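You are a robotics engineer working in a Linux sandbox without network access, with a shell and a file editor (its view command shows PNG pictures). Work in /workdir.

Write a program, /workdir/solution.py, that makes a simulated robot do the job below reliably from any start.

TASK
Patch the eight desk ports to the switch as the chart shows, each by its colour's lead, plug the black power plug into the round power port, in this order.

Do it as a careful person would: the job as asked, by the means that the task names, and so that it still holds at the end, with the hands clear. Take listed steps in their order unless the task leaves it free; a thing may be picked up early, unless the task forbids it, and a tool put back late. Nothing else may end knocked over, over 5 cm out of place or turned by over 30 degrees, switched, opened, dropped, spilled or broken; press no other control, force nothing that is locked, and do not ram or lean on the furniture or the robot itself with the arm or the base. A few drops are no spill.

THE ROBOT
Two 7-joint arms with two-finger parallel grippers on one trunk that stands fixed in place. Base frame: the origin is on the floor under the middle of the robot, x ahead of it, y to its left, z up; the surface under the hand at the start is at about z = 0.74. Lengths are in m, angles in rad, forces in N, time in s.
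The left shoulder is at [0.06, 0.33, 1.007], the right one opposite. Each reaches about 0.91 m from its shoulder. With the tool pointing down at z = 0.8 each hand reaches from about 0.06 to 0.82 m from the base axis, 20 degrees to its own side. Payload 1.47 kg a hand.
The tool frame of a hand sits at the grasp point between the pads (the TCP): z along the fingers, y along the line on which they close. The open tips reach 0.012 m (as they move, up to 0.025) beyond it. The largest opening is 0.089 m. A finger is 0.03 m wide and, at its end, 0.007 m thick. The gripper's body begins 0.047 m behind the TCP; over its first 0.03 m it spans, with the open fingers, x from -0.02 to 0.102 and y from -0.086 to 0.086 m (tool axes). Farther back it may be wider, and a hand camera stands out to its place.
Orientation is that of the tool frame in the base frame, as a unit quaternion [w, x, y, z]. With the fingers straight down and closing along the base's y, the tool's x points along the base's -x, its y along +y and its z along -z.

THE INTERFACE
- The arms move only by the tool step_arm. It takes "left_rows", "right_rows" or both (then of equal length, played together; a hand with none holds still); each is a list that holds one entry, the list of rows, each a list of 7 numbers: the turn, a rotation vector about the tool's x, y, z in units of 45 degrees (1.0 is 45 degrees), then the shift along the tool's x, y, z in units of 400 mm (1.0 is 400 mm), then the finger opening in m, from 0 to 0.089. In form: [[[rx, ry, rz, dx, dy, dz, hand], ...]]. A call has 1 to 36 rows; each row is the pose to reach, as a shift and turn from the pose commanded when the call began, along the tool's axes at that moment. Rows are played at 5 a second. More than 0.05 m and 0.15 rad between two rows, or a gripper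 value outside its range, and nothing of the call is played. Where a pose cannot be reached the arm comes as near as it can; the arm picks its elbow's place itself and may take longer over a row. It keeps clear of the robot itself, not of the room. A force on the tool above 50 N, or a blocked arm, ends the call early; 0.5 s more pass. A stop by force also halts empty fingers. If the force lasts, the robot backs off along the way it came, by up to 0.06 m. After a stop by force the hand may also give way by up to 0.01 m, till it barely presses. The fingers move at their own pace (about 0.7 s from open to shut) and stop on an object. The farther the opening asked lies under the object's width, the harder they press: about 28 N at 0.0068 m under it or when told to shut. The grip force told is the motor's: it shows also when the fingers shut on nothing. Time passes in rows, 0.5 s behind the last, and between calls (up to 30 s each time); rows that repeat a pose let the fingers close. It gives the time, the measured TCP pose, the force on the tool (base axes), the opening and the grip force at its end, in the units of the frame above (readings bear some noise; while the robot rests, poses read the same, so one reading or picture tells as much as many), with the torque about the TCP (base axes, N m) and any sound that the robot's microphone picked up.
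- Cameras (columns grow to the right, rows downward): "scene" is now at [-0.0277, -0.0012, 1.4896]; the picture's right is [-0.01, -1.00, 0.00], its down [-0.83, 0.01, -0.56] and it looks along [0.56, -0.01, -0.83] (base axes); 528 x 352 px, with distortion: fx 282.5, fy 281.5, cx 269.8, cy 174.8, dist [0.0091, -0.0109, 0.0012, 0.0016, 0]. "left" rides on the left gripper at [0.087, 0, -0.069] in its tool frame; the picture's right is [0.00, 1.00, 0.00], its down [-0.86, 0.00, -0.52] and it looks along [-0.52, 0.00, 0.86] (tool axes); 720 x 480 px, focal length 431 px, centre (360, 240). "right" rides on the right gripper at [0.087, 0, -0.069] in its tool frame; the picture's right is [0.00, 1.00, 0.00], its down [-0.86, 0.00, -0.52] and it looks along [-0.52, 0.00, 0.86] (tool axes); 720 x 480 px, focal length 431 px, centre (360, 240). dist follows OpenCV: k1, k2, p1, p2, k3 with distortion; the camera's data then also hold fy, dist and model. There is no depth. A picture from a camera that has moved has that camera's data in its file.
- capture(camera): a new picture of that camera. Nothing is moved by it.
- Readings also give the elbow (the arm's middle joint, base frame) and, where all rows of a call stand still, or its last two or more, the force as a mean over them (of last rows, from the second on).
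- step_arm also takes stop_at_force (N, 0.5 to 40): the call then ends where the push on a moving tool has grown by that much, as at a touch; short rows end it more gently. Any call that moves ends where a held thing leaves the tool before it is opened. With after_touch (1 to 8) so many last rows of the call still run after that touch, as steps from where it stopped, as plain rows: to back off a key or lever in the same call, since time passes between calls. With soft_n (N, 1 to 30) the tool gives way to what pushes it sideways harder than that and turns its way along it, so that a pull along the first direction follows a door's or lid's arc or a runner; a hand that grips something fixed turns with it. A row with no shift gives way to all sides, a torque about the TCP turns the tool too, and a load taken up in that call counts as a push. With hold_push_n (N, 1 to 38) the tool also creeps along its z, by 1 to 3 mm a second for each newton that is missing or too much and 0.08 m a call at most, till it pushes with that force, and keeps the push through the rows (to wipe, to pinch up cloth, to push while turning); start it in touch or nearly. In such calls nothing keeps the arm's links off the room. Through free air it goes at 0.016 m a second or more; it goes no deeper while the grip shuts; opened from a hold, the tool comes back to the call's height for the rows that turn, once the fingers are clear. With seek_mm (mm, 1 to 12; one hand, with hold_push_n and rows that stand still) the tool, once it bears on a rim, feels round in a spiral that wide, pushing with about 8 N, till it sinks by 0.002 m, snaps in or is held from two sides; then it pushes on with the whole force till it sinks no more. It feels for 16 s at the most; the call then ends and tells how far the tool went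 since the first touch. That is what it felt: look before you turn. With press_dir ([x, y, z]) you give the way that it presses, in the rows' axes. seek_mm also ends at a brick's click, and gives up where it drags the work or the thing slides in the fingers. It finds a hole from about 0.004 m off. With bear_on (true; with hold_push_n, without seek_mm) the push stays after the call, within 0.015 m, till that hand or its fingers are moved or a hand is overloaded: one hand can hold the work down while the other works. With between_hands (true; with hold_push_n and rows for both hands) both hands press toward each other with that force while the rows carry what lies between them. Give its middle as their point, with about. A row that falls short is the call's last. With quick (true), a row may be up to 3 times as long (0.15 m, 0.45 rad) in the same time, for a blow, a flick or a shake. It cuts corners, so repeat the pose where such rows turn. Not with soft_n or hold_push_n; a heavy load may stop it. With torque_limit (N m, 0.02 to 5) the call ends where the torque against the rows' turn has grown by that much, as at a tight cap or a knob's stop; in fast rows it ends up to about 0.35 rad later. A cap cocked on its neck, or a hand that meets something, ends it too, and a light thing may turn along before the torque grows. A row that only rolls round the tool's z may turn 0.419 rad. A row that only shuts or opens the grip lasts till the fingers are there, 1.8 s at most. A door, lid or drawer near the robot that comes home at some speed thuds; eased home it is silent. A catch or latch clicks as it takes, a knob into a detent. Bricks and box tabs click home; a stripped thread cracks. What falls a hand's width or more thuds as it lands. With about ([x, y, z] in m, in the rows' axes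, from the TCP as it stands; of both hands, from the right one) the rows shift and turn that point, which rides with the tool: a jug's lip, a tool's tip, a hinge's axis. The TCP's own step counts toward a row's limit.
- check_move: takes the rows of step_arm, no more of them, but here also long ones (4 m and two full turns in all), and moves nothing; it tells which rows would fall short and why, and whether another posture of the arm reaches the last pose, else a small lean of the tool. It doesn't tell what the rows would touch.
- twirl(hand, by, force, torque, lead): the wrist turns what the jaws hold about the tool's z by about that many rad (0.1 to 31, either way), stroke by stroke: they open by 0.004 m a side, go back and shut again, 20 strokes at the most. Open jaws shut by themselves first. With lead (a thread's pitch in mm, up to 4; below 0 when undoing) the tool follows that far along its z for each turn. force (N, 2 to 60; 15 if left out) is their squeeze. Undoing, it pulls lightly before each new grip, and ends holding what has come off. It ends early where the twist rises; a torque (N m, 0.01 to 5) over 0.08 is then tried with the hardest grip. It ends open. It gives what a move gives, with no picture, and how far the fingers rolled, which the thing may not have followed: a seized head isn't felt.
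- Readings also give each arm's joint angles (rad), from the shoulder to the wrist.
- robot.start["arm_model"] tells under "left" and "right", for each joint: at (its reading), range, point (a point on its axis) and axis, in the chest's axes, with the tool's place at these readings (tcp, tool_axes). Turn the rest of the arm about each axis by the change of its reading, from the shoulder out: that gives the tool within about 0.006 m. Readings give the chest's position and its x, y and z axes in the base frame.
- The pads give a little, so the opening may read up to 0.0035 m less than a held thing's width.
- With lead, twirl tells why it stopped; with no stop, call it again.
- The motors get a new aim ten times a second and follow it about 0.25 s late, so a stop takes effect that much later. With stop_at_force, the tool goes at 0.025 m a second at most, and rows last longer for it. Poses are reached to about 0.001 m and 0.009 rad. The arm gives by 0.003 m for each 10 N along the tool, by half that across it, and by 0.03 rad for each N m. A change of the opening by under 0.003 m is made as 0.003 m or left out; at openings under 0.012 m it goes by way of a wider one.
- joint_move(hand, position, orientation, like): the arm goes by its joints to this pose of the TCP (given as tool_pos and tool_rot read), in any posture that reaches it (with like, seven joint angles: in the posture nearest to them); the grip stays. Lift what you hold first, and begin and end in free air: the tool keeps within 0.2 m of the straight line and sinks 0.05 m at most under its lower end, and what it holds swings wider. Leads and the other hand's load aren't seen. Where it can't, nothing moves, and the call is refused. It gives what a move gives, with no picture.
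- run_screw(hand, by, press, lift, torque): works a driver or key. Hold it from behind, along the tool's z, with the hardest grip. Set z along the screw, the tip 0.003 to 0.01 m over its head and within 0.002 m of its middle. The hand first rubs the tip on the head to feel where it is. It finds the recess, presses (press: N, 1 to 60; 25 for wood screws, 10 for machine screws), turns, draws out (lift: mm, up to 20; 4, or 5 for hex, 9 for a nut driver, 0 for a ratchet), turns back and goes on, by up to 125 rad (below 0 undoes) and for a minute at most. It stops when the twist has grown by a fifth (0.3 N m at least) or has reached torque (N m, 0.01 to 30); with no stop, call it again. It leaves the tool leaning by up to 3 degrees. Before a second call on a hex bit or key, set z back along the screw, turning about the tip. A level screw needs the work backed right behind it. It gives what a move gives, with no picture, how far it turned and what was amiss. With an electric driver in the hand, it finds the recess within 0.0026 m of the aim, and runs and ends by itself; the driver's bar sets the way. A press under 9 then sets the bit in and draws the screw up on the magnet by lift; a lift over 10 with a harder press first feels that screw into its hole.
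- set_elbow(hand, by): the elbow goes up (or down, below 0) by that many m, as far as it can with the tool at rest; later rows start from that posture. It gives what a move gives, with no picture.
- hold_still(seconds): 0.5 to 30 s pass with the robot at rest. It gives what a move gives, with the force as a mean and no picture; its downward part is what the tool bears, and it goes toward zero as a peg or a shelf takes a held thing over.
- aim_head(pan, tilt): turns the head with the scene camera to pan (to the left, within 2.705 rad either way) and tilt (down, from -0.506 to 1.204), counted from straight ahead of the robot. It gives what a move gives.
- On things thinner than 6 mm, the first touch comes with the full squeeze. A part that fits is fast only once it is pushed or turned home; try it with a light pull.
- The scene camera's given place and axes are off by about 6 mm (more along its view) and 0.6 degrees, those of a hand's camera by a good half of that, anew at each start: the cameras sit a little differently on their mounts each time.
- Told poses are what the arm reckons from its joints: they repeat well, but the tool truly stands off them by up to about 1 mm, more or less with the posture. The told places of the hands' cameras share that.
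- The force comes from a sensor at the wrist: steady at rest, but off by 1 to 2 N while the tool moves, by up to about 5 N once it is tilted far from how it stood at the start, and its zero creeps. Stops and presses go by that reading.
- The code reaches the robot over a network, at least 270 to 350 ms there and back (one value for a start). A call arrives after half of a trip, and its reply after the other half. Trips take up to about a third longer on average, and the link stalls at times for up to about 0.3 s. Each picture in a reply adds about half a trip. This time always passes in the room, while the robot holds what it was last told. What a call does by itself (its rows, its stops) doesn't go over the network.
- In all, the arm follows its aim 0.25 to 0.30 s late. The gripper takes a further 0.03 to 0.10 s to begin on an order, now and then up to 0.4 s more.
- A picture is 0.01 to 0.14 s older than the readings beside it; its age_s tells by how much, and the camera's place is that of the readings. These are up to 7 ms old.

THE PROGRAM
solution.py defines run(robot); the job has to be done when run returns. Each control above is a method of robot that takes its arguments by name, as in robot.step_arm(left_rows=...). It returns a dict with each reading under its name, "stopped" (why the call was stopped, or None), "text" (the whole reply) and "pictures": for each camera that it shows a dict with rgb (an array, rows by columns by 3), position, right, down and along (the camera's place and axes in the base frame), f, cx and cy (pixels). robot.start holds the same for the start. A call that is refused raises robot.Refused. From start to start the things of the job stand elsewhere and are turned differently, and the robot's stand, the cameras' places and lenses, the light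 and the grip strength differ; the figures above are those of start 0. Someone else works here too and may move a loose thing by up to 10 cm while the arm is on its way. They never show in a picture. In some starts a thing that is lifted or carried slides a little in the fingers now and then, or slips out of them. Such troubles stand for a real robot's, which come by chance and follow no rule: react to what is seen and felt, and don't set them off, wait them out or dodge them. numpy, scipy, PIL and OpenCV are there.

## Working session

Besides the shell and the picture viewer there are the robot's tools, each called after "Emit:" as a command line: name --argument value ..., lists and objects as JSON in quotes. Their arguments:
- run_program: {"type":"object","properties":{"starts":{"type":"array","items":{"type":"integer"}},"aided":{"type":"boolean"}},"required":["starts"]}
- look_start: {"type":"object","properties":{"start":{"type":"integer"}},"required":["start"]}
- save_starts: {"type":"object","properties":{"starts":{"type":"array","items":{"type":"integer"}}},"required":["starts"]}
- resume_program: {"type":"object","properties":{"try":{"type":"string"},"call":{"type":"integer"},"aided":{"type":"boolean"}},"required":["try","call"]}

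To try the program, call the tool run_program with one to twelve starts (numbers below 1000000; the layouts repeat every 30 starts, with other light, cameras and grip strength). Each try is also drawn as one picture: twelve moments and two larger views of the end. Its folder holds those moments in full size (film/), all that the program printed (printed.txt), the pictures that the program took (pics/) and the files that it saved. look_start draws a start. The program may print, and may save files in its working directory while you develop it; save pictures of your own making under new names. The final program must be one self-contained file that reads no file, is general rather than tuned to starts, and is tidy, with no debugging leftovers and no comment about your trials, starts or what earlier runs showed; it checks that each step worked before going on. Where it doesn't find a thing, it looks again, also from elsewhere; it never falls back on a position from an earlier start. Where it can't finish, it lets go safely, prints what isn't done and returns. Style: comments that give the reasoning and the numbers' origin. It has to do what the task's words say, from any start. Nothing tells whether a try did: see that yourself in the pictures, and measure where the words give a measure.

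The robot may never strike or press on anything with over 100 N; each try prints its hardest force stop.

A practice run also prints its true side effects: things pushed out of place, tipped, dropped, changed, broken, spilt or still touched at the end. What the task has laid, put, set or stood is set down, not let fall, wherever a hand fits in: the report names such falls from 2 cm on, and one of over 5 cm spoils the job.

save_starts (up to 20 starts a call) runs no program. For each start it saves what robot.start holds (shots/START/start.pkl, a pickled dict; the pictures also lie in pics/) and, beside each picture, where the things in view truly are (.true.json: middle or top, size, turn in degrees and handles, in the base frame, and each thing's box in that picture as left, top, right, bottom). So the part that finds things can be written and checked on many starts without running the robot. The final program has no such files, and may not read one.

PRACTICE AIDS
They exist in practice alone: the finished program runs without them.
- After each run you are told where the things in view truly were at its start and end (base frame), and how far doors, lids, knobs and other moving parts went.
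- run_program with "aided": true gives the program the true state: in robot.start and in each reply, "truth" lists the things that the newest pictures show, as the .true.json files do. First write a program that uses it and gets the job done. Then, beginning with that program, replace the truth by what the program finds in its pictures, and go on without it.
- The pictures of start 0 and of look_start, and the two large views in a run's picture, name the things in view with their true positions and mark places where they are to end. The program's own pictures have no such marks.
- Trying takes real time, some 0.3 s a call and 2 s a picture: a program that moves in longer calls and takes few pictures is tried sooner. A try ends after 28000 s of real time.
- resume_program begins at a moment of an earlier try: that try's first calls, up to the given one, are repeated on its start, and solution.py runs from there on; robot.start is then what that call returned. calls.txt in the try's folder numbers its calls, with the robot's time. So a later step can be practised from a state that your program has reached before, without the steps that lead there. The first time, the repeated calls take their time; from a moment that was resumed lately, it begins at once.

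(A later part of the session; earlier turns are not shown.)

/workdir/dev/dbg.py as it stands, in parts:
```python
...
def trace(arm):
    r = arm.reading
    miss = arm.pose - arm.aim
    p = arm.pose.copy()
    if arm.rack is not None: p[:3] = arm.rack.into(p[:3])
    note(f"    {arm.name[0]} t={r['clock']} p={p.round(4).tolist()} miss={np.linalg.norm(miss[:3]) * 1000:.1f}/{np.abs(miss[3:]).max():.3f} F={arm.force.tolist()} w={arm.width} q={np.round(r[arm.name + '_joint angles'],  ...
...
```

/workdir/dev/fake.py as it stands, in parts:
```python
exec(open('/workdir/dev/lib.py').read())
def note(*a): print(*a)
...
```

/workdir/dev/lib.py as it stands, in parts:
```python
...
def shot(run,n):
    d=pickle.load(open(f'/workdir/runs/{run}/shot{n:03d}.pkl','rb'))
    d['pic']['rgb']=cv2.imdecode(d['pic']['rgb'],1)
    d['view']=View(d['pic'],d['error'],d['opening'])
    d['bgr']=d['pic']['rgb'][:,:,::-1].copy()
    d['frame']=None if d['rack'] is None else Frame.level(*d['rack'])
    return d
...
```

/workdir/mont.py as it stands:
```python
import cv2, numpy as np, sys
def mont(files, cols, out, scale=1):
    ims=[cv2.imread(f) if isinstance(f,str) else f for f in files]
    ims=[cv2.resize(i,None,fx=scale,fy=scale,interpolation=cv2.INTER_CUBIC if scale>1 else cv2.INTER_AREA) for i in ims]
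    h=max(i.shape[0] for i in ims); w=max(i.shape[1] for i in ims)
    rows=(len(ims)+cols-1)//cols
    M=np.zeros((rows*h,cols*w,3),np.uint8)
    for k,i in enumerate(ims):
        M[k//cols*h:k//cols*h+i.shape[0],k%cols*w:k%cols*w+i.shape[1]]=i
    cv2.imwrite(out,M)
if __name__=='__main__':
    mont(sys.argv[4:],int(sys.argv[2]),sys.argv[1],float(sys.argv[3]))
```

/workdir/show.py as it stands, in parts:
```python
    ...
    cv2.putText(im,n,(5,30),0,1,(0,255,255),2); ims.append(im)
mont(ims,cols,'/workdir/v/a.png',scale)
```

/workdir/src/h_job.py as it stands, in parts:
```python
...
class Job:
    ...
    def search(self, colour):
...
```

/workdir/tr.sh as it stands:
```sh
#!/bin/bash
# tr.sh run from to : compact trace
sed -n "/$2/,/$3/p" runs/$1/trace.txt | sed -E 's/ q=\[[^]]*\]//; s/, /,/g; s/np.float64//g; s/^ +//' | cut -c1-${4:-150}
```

```bash
cd /workdir && cat > sh2.py <<'EOF'
import sys
exec(open('/workdir/dev/lib.py').read())
cols=int(sys.argv[1]); scale=float(sys.argv[2]); ims=[]; run=None
for a in sys.argv[3:]:
    if ':' in a:
        run,a=a.split(':'); run=sorted(glob.glob(f'/workdir/runs/*_start{run}'))[-1].split('/')[-1] if '_' not in run else run
    crop=a.endswith('c'); n=int(a.rstrip('c'))
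    im=shot(run,n)['bgr'][::-1,::-1].copy()
    im=np.clip(im*min(2.0,150/np.median(im)),0,255).astype(np.uint8)
    if crop: im=cv2.resize(im[100:340,180:540],None,fx=2,fy=2,interpolation=cv2.INTER_CUBIC)
    cv2.putText(im,run.split('start')[1]+':'+str(n),(5,30),0,1,(0,255,255),2); ims.append(im)
mont(ims,cols,'/workdir/v/a.png',scale)
EOF
python3 sh2.py 3 0.6 44:18 19 21 33 43:34 36 51:58 61 72 74 78 112
```

```text
(no output)
```

View /workdir/v/a.png

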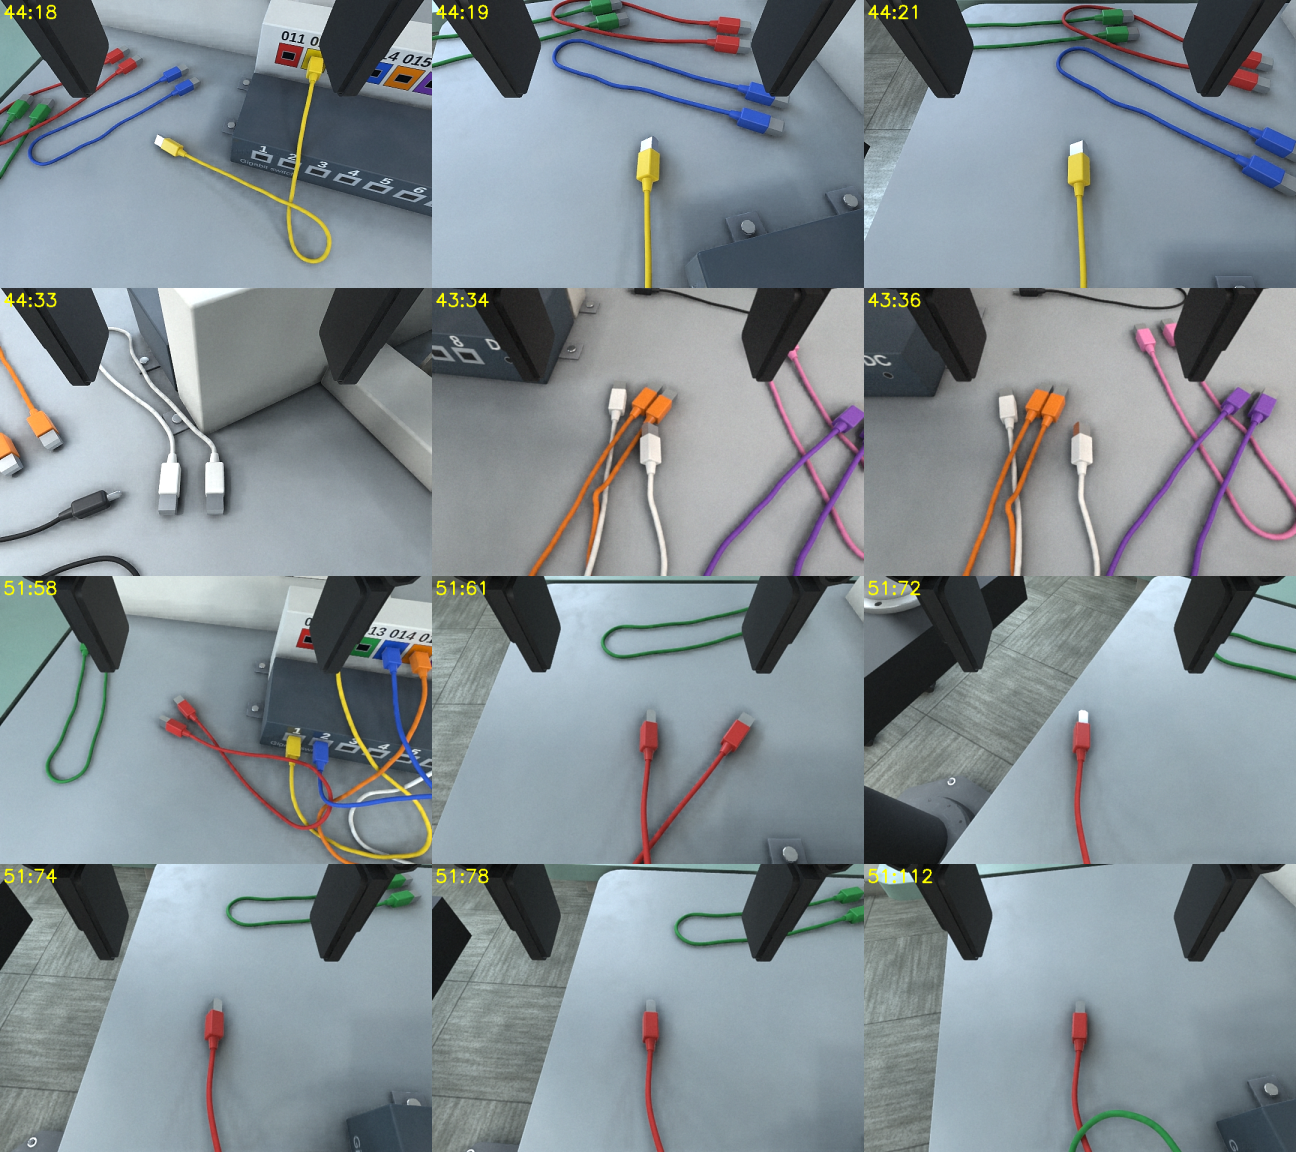

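```bash
cd /workdir && python3 sh2.py 3 0.6 42:17 53:17 50:17 49:57 59 45:73 75 51:70 111 43:21 48:62 46:69
```

```text
(no output)
```

View /workdir/v/a.png

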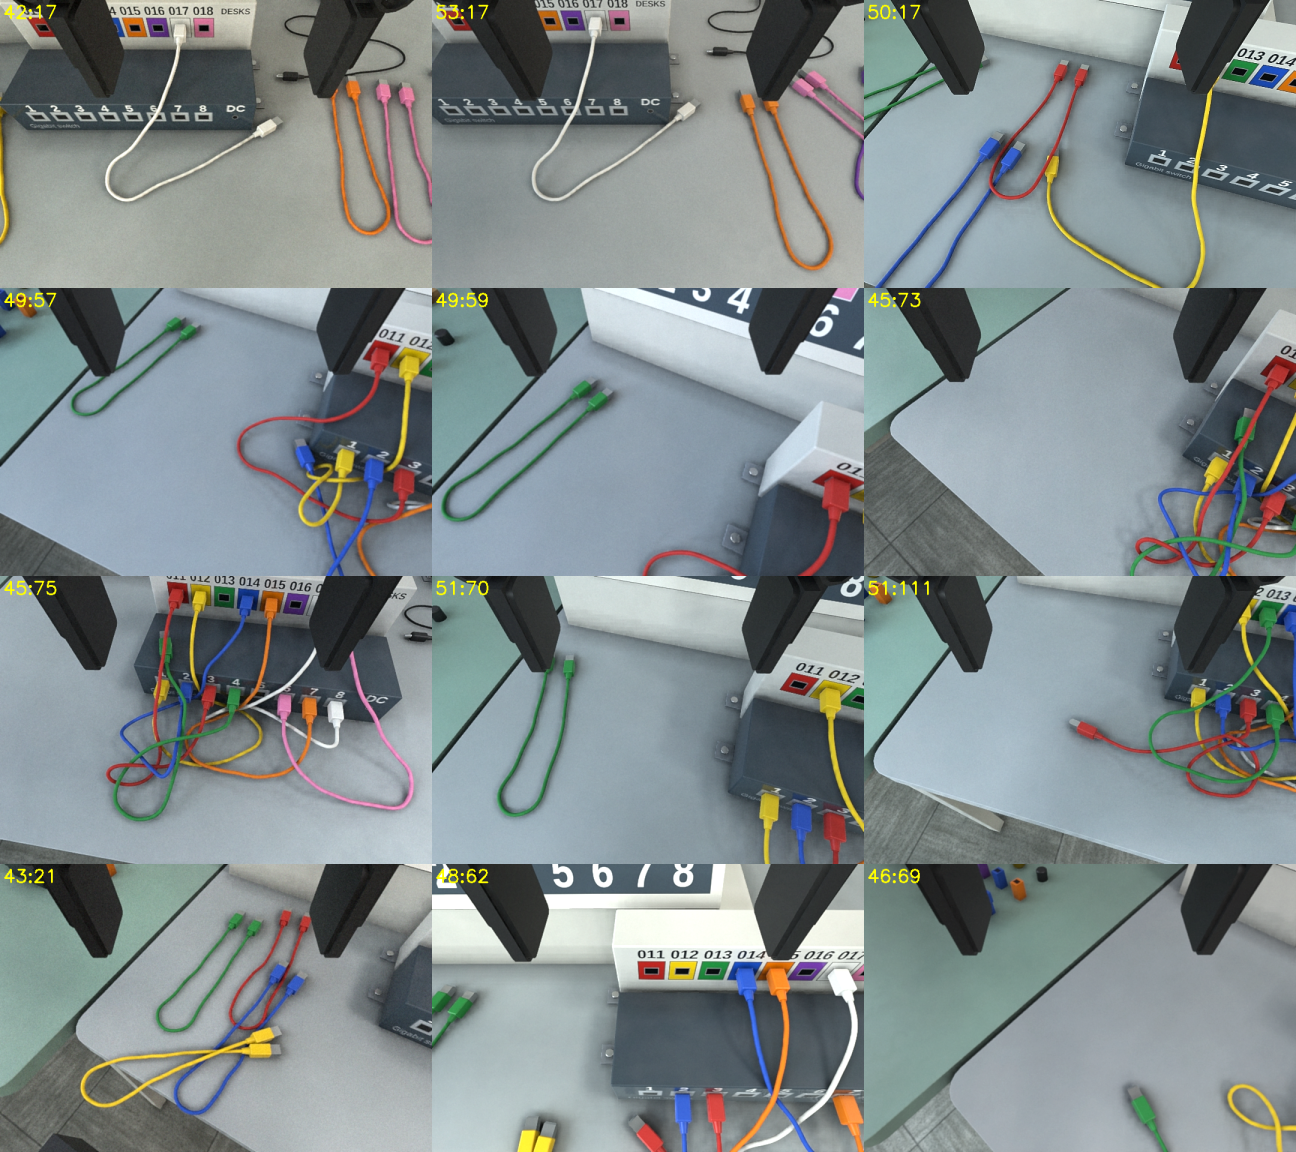

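```bash
cd /workdir && cat > dev/stat.py <<'EOF'
import glob,re,sys,collections
res=collections.defaultdict(list)
for f in sorted(sum([glob.glob(f'runs/{p}_start*/trace.txt') for p in sys.argv[1:]],[])):
    s=f.split('start')[1][:-10]; blocks=open(f).read().split('== ')[1:]
    first={}; 
    for i,b in enumerate(blocks):
        c,e=b.split()[:2]
        if c in('black','end'): continue
        if e=='0' and 'snap' in b:
            m=re.search(r'direct(\d)',b); first[c]=int(m[1]) if m else 0
            nb=[x for x in blocks[i+1:] if x.split()[:2]==[c,'1']]
            if not nb: continue
            m=re.search(r'plug \[ *(\S+) +(\S+) +(\S+) *\] (\S+)',nb[0])
            pos='(%d,%d,%.1f)'%(float(m[1])*100,float(m[2])*100,float(m[4])) if m else '(?)'
            res[c,first[c]].append(pos+('' if len(nb)==1 and 'snap' in nb[0] else '*%s:%d'%(s,len(nb))))
for k in sorted(res): print(k,' '.join(res[k]))
EOF
python3 dev/stat.py 014 015 016
```

```text
('blue', 0) (-5,29,0.8) (-5,27,0.6)*31:2 (1,29,0.5)*32:2 (5,28,0.4) (9,23,0.8)*34:3 (-5,27,1.0) (5,28,0.5) (2,28,0.5) (7,26,0.7) (3,27,0.5) (3,31,0.6) (12,26,-0.1) (?)*49:14 (-3,23,0.8)
('blue', 1) (3,25,0.9) (4,28,0.6)*43:2 (8,23,0.8) (14,26,0.5) (-3,27,1.2) (5,29,0.5)*48:2 (-1,29,1.2) (1,28,1.0) (1,22,1.0)
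('green', 0) (-1,27,0.8) (-7,31,1.2) (-6,23,1.1) (1,29,1.3) (0,30,0.9) (-8,30,1.2)*35:2 (6,26,0.7) (-3,31,1.1) (-1,31,1.0) (3,27,0.8) (1,30,0.8) (-7,32,1.2) (-1,31,1.5) (1,32,0.7) (-4,30,1.1) (?)*45:14 (-7,29,1.1) (0,27,0.8) (1,28,0.8) (0,26,0.8) (-2,31,0.8) (-4,30,1.0) (-1,30,1.0)
('orange', 0) (0,-28,-0.6) (1,-30,-0.6)*31:8 (-3,-30,-0.8)*32:3 (1,-32,-0.5) (-5,-31,-0.9) (4,-30,-0.6) (0,-30,-0.6) (-2,-30,-0.7)*37:3 (-4,-31,-0.8) (4,-30,-0.6) (-5,-32,-0.8) (-10,-16,-1.7)*41:3
('orange', 1) (2,-27,-1.1) (4,-27,-1.1) (0,-25,-1.2) (1,-26,-1.2) (3,-26,-1.0) (-1,-26,-1.3) (0,-21,-1.1) (0,-27,-1.2) (-2,-26,-1.3) (0,-29,-1.2)
('pink', 0) (-4,-33,-1.1) (-5,-33,-1.1) (-3,-28,-0.8) (2,-31,-0.8) (-7,-25,-1.1) (0,-30,-0.6) (-1,-33,-1.0) (0,-33,-1.2) (-6,-33,-1.2)*39:4 (-1,-33,-1.0) (7,-35,-0.9) (0,-31,-0.9) (3,-32,-0.8) (-2,-33,-1.0) (0,-32,-0.9) (-1,-31,-0.9) (-2,-32,-1.0) (0,-31,-0.9) (0,-30,-0.8) (0,-31,-0.9) (0,-31,-0.9)
('pink', 1) (9,-32,-1.2)
('purple', 0) (-4,-24,-0.8) (-5,-24,-0.8) (-4,-31,-1.2) (-3,-23,-0.6) (-5,-26,-0.9) (?)*36:3 (-8,-26,-1.0) (-1,-26,-0.8) (-5,-25,-0.8) (-8,-26,-1.1) (0,-25,-0.6) (-6,-30,-1.1) (-6,-30,-1.1)*44:2 (-8,-25,-1.2)*45:2 (-8,-30,-1.2) (-1,-30,-1.0) (-5,-30,-1.1) (-2,-29,-1.0) (-5,-31,-1.1) (-6,-25,-1.0)*52:2 (-6,-26,-1.1)*53:2
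('red', 0) (-1,34,0.9) (-4,25,0.7)*31:2 (-2,21,0.5) (0,35,0.3) (5,28,0.6) (-4,35,1.0) (-7,34,1.2) (6,28,0.9) (5,30,0.6) (11,28,0.7) (11,29,0.5) (-4,28,0.8) (8,27,0.6) (5,36,0.4) (-4,15,0.9)*45:2 (12,26,0.2) (-3,10,0.8)*48:10 (16,27,0.7) (8,26,0.3) (-16,18,2.1)*51:14 (-2,30,0.8) (0,30,0.8)
('red', 1) (9,21,0.2)
('white', 0) (-1,-20,-0.4)*30:2 (-2,-19,-0.1) (-2,-18,-0.4)*32:3 (-2,-21,-0.2) (4,-21,-1.5)*34:3 (-1,-26,-0.4) (-2,-17,-0.0) (-4,-19,-0.3) (-1,-24,-0.3) (-2,-16,0.1) (-1,-19,-0.4) (-2,-19,-0.4) (-2,-18,-0.4)
('white', 1) (4,-25,-0.3) (0,-19,-1.0)*42:2 (1,-26,-0.9)*43:14 (2,-23,-0.9) (2,-24,-0.9) (1,-25,-0.9) (-3,-21,-1.1) (2,-19,-0.8)*53:14
('yellow', 0) (-3,17,0.1) (-2,13,-0.2)*31:4 (-2,17,0.0) (-1,18,0.4) (-2,21,0.6) (-3,22,0.3) (-2,23,0.2) (-1,22,0.2) (-4,22,0.3) (-2,8,-0.6)*39:8 (0,21,0.1) (0,19,0.9) (4,18,-0.0)
('yellow', 1) (-1,21,1.1) (1,21,0.9) (0,21,1.3)*44:14 (2,22,0.8) (-2,22,0.2)*50:3 (2,19,0.9) (0,20,1.0) (2,21,0.8)
```

```bash
cd /workdir && python3 sh2.py 3 0.6 45:68 69 70 49:45 46 50 53 54 55 53:20 26 27; grep -A3 -E "== green 0" runs/016_start45/trace.txt | head -0; ./tr.sh 016_start45 "== green 0" "== green 1" 140 | grep -E "grip|plug|width" ; ./tr.sh 016_start49 "== blue 0 47" "== blue 1" 140 | grep -E "grip|plug|width|==|stop"; ./tr.sh 016_start53 "== white 1 11" "== white 1 27" 140 | grep -E "grip|plug|width|==|stop|probe"
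```

```text
plug [0.018 0.215 0.   ] 0.62 0.87 (0.0,0.0025)
grip left [0.558 0.425 0.767 0.619 0.    0.   ] cost 0.03 direct0 
plug [0.018 0.216 0.   ] 0.64 0.87 (0.0,0.0025)
width 0.0136 
== blue 0 470.6
plug [0.001 0.237 0.   ] 0.4 0.7 (0.0,0.0052)
grip left [0.54  0.348 0.77  0.401 0.    0.   ] cost 0.05 direct0 
plug [0.    0.237 0.   ] 0.41 0.75 None
== blue 0 480.8
plug [0.001 0.237 0.   ] 0.4 0.71 (0.0,0.0052)
grip left [0.54  0.348 0.77  3.542 0.    0.   ] cost 0.40 direct0 
plug [0.02  0.228 0.   ] 0.62 0.75 None
plug [-0.001  0.236  0.   ] 0.41 0.74 None
== blue 0 494.5
plug [0.001 0.237 0.   ] 0.42 0.7 (0.0,0.0052)
grip left [0.54  0.348 0.77  0.421 0.    0.   ] cost 1.55 direct0 
plug [0.    0.237 0.   ] 0.41 0.75 (0.0,0.0052)
l t=513.3 p=[-0.0099,0.2327,0.0369,0.4109,0.0051,-0.0051] miss=7.2/0.005 F=[-0.2,0.2,1.2] w=0.0224  stopped in row 5 (left hand): the force 
== blue 0 520.0
plug [0.    0.238 0.   ] 0.49 0.79 None
grip left [0.48  0.315 0.765 0.549 0.    0.   ] cost 2.88  cable 0.06
== blue 0 545.9
plug [0.008 0.225 0.   ] 0.74 0.74 None
plug [-0.044  0.239  0.   ] 0.77 0.89 (0.0,0.0052)
grip left [0.498 0.347 0.77  0.771 0.    0.   ] cost 0.05 direct0 
plug [-0.044  0.24   0.   ] 0.81 0.88 (0.0,0.0052)
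plug [0.007 0.225 0.   ] 0.76 0.76 None
width 0.0136 
== blue 1 587.4
== white 1 115.1
plug [ 0.022 -0.196  0.   ] -0.8 0.73 (0.0,0.0025)
no grip
== white 1 131.0
plug [ 0.026 -0.197  0.   ] -0.73 0.7 (0.0,0.0025)
no grip
== white 1 134.2
plug [ 0.025 -0.196  0.   ] -0.71 0.66 (0.0,0.0025)
grip right [ 0.557 -0.009  0.765 -0.882  0.     0.   ] cost 3.01  cable 0.06
== white 1 163.1
plug [-0.017 -0.169  0.   ] -1.12 0.73 (0.0,0.0025)
grip right [ 0.555  0.016  0.765 -1.192  0.     0.   ] cost 2.82  cable 0.06
== white 1 192.7
plug [-0.037 -0.161  0.   ] -1.39 0.75 (0.0,0.0025)
grip right [ 0.556 -0.038  0.77  -1.395 -0.07   0.187] cost 1.17 direct0 
plug [-0.038 -0.165  0.   ] -1.41 0.83 (0.0,0.0025)
width 0.0144 
probe 0 0 [ 0.3  0.1 -0.5]
probe 0 0 [-0.1 -0.2  0. ]
== white 1 274.7
== white 1 1183.6
no grip
== white 1 1205.3
grip left [ 0.543  0.138  0.768  1.556 -0.107 -0.28 ] cost 6.49  cable 0.1
l t=1238.4 p=[-0.0544,0.0208,0.0484,1.6595,-0.1164,-0.2967] miss=20.3/0.016 F=[-2.8,1.7,6.6] w=0.0159  stopped in row 4 (left hand): the for
== white 1 1244.9
no grip
== white 1 1259.1
grip left [0.543 0.132 0.769 4.764 0.128 0.271] cost 7.86  cable 0.1
l t=1302.5 p=[-0.054,0.0168,0.0486,4.7703,0.1402,0.2948] miss=20.3/0.023 F=[-2.7,0.3,8.1] w=0.0159  stopped in row 4 (left hand): the force 
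== white 1 1316.4
no grip
== white 1 1329.9
grip left [ 0.542  0.137  0.768  1.565 -0.11  -0.279] cost 8.07  cable 0.1
l t=1370.8 p=[-0.054,0.0236,0.0477,1.6661,-0.1165,-0.3063] miss=19.7/0.027 F=[-3.2,1.8,7.4] w=0.0159  stopped in row 4 (left hand): the forc
== white 1 1377.2
grip left [0.543 0.135 0.768 4.731 0.118 0.276] cost 9.45  cable 0.1
l t=1412.2 p=[-0.0539,0.0182,0.0488,4.7278,0.1254,0.3005] miss=20.7/0.025 F=[-2.5,1.6,6.2] w=0.0159  stopped in row 4 (left hand): the force
== black 0 1426.7
plug [ 0.142 -0.257  0.   ] 1.61 0.82 (0.0,0.0025)
grip right [ 0.741 -0.155  0.768 -4.675  0.08   0.   ] cost 1.70  
plug [ 0.144 -0.258  0.   ] 1.55 0.89 (0.0,0.0025)
width 0.012 
== black 0 1471.4
plug [ 0.053 -0.284  0.   ] 1.74 0.83 (0.0,0.0025)
grip right [ 0.654 -0.18   0.767 -1.404  0.     0.   ] cost 0.38 direct0 
plug [ 0.054 -0.282  0.   ] 1.68 0.81 (0.0,0.0025)
width 0.012 
probe 0 0 [-4.4 -0.9  1. ]
== end 0 1530.9
```

View /workdir/v/a.png

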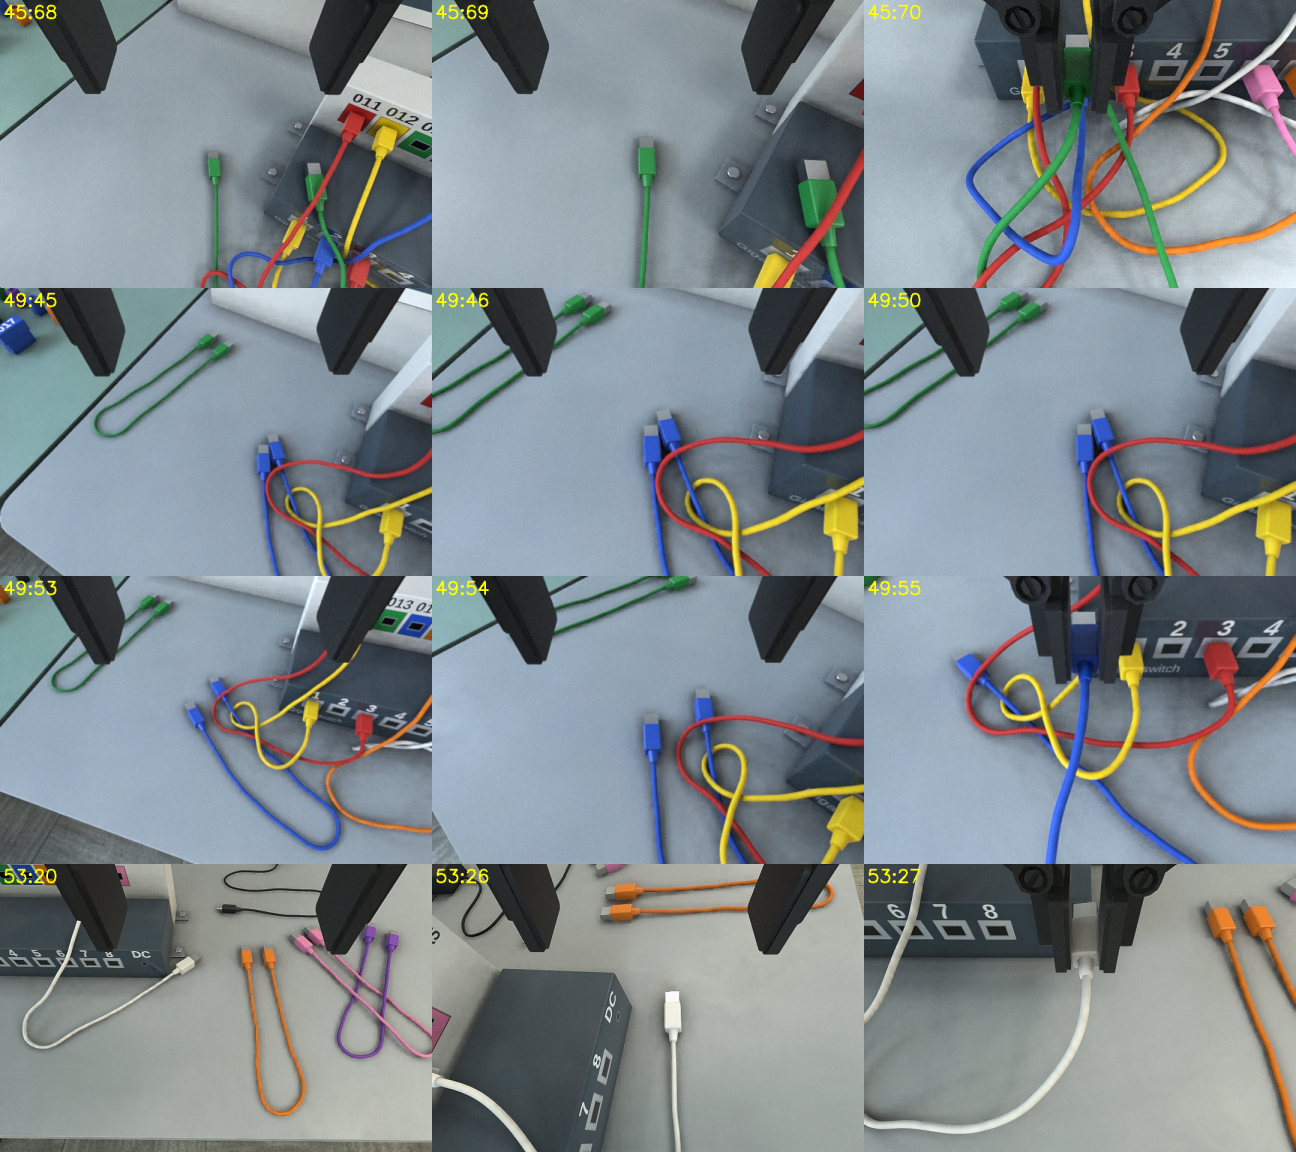

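```bash
cd /workdir && python3 sh2.py 3 0.6 41:93 94 96 43:24 26 41 42 56 57 48:57 58 98; ./tr.sh 016_start41 "== black 0 124" "== black 0 129" 150 | grep -vE "^spot" | cut -c1-120;  ./tr.sh 016_start44 "== white 0 40" "== white 0 46" 200 | grep -E "grip|plug|stop"; ./tr.sh 016_start48 "== red 1 80" "== red 1 86" 200 | grep -E "grip|plug|stop"; ./tr.sh 016_start43 "== white 0 27" "== white 0 33" 200 | grep -E "grip|plug|stop|width"; ./tr.sh 016_start43 "== yellow 0 12" "== yellow 0 16" 200 | grep -E "grip|plug|stop|width"
```

```text
== black 0 1244.9
l t=1246.9 p=[-0.2207,0.432,0.2199,0.8799,0.0009,0.0018] miss=1.1/0.003 F=[1.3,-0.9,0.0] w=0.0889  
shot 93
plug [-0.19   0.472  0.   ] -2.96 0.75 (0.0,0.0025)
plug [-0.03   0.477  0.   ] 0.04 0.68 (0.0,0.0025)
grip left [0.421 0.539 0.767 3.318 0.    0.   ] cost 1.22  
l t=1253.3 p=[-0.1791,0.4744,0.1272,3.3178,0.0062,0.0015] miss=0.5/0.006 F=[1.5,-0.8,0.2] w=0.0889  
shot 94
not taken
l t=1255.6 p=[-0.1792,0.4743,0.1269,3.3178,0.0042,0.0016] miss=0.3/0.004 F=[1.5,-0.7,-0.1] w=0.0208  
l t=1257.8 p=[-0.1794,0.4742,0.1604,3.3178,0.0042,0.0016] miss=0.4/0.004 F=[1.3,-0.6,-0.2] w=0.0208  
== black 0 1257.8
l t=1262.8 p=[-0.2223,0.4325,0.2194,0.8844,0.008,0.0029] miss=1.2/0.008 F=[1.5,-0.5,0.1] w=0.0889  
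shot 95
plug [-0.19   0.472  0.   ] -2.94 0.75 (0.0,0.0025)
plug [-0.033  0.477  0.   ] 0.04 0.68 (0.0,0.0025)
grip left [0.556 0.542 0.767 3.18  0.    0.   ] cost 0.40 direct0 
l t=1269.2 p=[-0.0441,0.4769,0.126,3.1776,0.0001,0.004] miss=1.0/0.004 F=[1.3,-0.7,0.0] w=0.0889  
shot 96
not taken
l t=1271.3 p=[-0.0441,0.4769,0.1264,3.1776,0.0001,0.004] miss=0.7/0.004 F=[1.2,-0.7,0.0] w=0.0203  
l t=1273.6 p=[-0.0433,0.4769,0.1595,3.1776,0.0001,0.004] miss=1.0/0.004 F=[1.3,-0.8,-0.2] w=0.0203  
== black 0 1273.6
l t=1278.7 p=[-0.0703,0.443,0.2201,0.7454,-0.0004,0.0045] miss=0.7/0.004 F=[1.2,-0.7,-0.3] w=0.0889  
shot 97
plug [-0.182  0.477  0.   ] 3.11 0.67 None
grip left [0.467 0.544 0.765 3.183 0.    0.   ] cost 2.63  cable 0.06
l t=1286.1 p=[-0.133,0.4779,0.1245,3.1856,-0.002,0.002] miss=0.3/0.003 F=[1.3,-0.5,-0.1] w=0.0889  
shot 98
not taken
l t=1288.5 p=[-0.1331,0.4779,0.1246,3.1856,-0.002,0.002] miss=0.2/0.003 F=[1.3,-0.7,-0.1] w=0.0156  
l t=1290.8 p=[-0.1328,0.4776,0.1597,3.1856,-0.004,0.0021] miss=0.6/0.004 F=[1.3,-0.6,-0.2] w=0.0156  
== black 0 1290.8
plug [ 0.197 -0.182  0.   ] -0.5 0.73 (0.0,0.0025)
plug [ 0.181 -0.21   0.   ] -0.46 0.82 (0.0,0.0025)
grip left [ 0.637 -0.011  0.767  2.641  0.     0.   ] cost 0.37 direct1 
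plug [ 0.196 -0.183  0.   ] -0.46 0.8 (0.0,0.0025)
plug [ 0.18  -0.212  0.   ] -0.46 0.73 (0.0,0.0025)
l t=424.4 p=[0.1861,-0.1787,0.0363,2.6836,-0.0009,0.0039] miss=9.3/0.004 F=[0.3,-0.6,0.7] w=0.0228  stopped in row 5 (left hand): the force on the tool changed by as much as was asked; the commanded p
plug [ 0.198 -0.182  0.   ] -0.46 0.66 (0.0,0.0025)
plug [ 0.18 -0.21  0.  ] -0.48 0.82 (0.0,0.0025)
grip right [ 0.638 -0.013  0.767 -3.607  0.     0.   ] cost 0.63 direct1 
plug [ 0.196 -0.181  0.   ] -0.46 0.81 (0.0,0.0025)
plug [ 0.18 -0.21  0.  ] -0.46 0.73 (0.0,0.0025)
r t=457.7 p=[0.1869,-0.1755,0.0366,-3.6039,0.0047,-0.0112] miss=9.6/0.011 F=[-0.7,0.2,0.9] w=0.0228  stopped in row 5 (right hand): the force on the tool changed by as much as was asked; the commanded
plug [-0.039  0.109  0.   ] 0.85 0.86 (0.0,0.0025)
grip left [ 0.398  0.168  0.77   0.853  0.054 -0.193] cost 1.15 direct1 
plug [-0.039  0.11   0.   ] 0.85 0.88 (0.0,0.0052)
l t=831.6 p=[-0.0497,0.1027,0.0346,0.8526,0.0541,-0.1962] miss=2.4/0.004 F=[-1.8,-0.6,5.7] w=0.014  stopped in row 1 (left hand): the force on the tool passed its limit at 55 N (the readings are from 
plug [-0.033  0.106  0.   ] 0.77 0.87 (0.0,0.0025)
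no grip
plug [-0.034  0.106  0.   ] 0.77 0.87 (0.0,0.0025)
no grip
plug [-0.015 -0.213  0.   ] 0.23 0.83 (0.0,0.0025)
plug [-0.008 -0.246  0.   ] 0.21 0.83 (0.0,0.0025)
grip left [ 0.426 -0.15   0.767  0.236  0.     0.   ] cost 0.03 direct1 
plug [-0.014 -0.213  0.   ] 0.23 0.83 (0.0,0.0025)
plug [-0.007 -0.246  0.   ] 0.21 0.82 (0.0,0.0025)
width 0.0137 
l t=307.7 p=[0.0681,-0.0754,0.116,0.002,-0.0,-0.004] miss=8.9/0.004 F=[-2.3,-0.6,0.2] w=0.0137  stopped in row 5 (left hand): the force on the tool changed by as much as was asked; the commanded pose 
l t=324.9 p=[-0.0729,-0.1976,0.0334,0.2405,0.0027,0.0057] miss=6.0/0.006 F=[0.0,0.1,2.0] w=0.0137  stopped in row 4 (left hand): the force on the tool changed by as much as was asked; the commanded po
plug [-0.069  0.067  0.   ] -0.54 0.88 (0.0,0.0025)
plug [-0.059  0.15   0.   ] -0.33 0.89 (0.0,0.0025)
grip right [ 0.371  0.137  0.767 -0.544  0.     0.   ] cost 0.03 direct1 
plug [-0.06  0.15  0.  ] -0.35 0.88 (0.0,0.0025)
plug [-0.069  0.067  0.   ] -0.54 0.88 (0.0,0.0025)
width 0.0137 
r t=154.9 p=[-0.0427,0.1874,0.0372,-0.5404,0.0033,0.003] miss=10.0/0.007 F=[-0.1,0.3,0.8] w=0.0137  stopped in row 4 (right hand): the force on the tool changed by as much as was asked; the commanded 
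```

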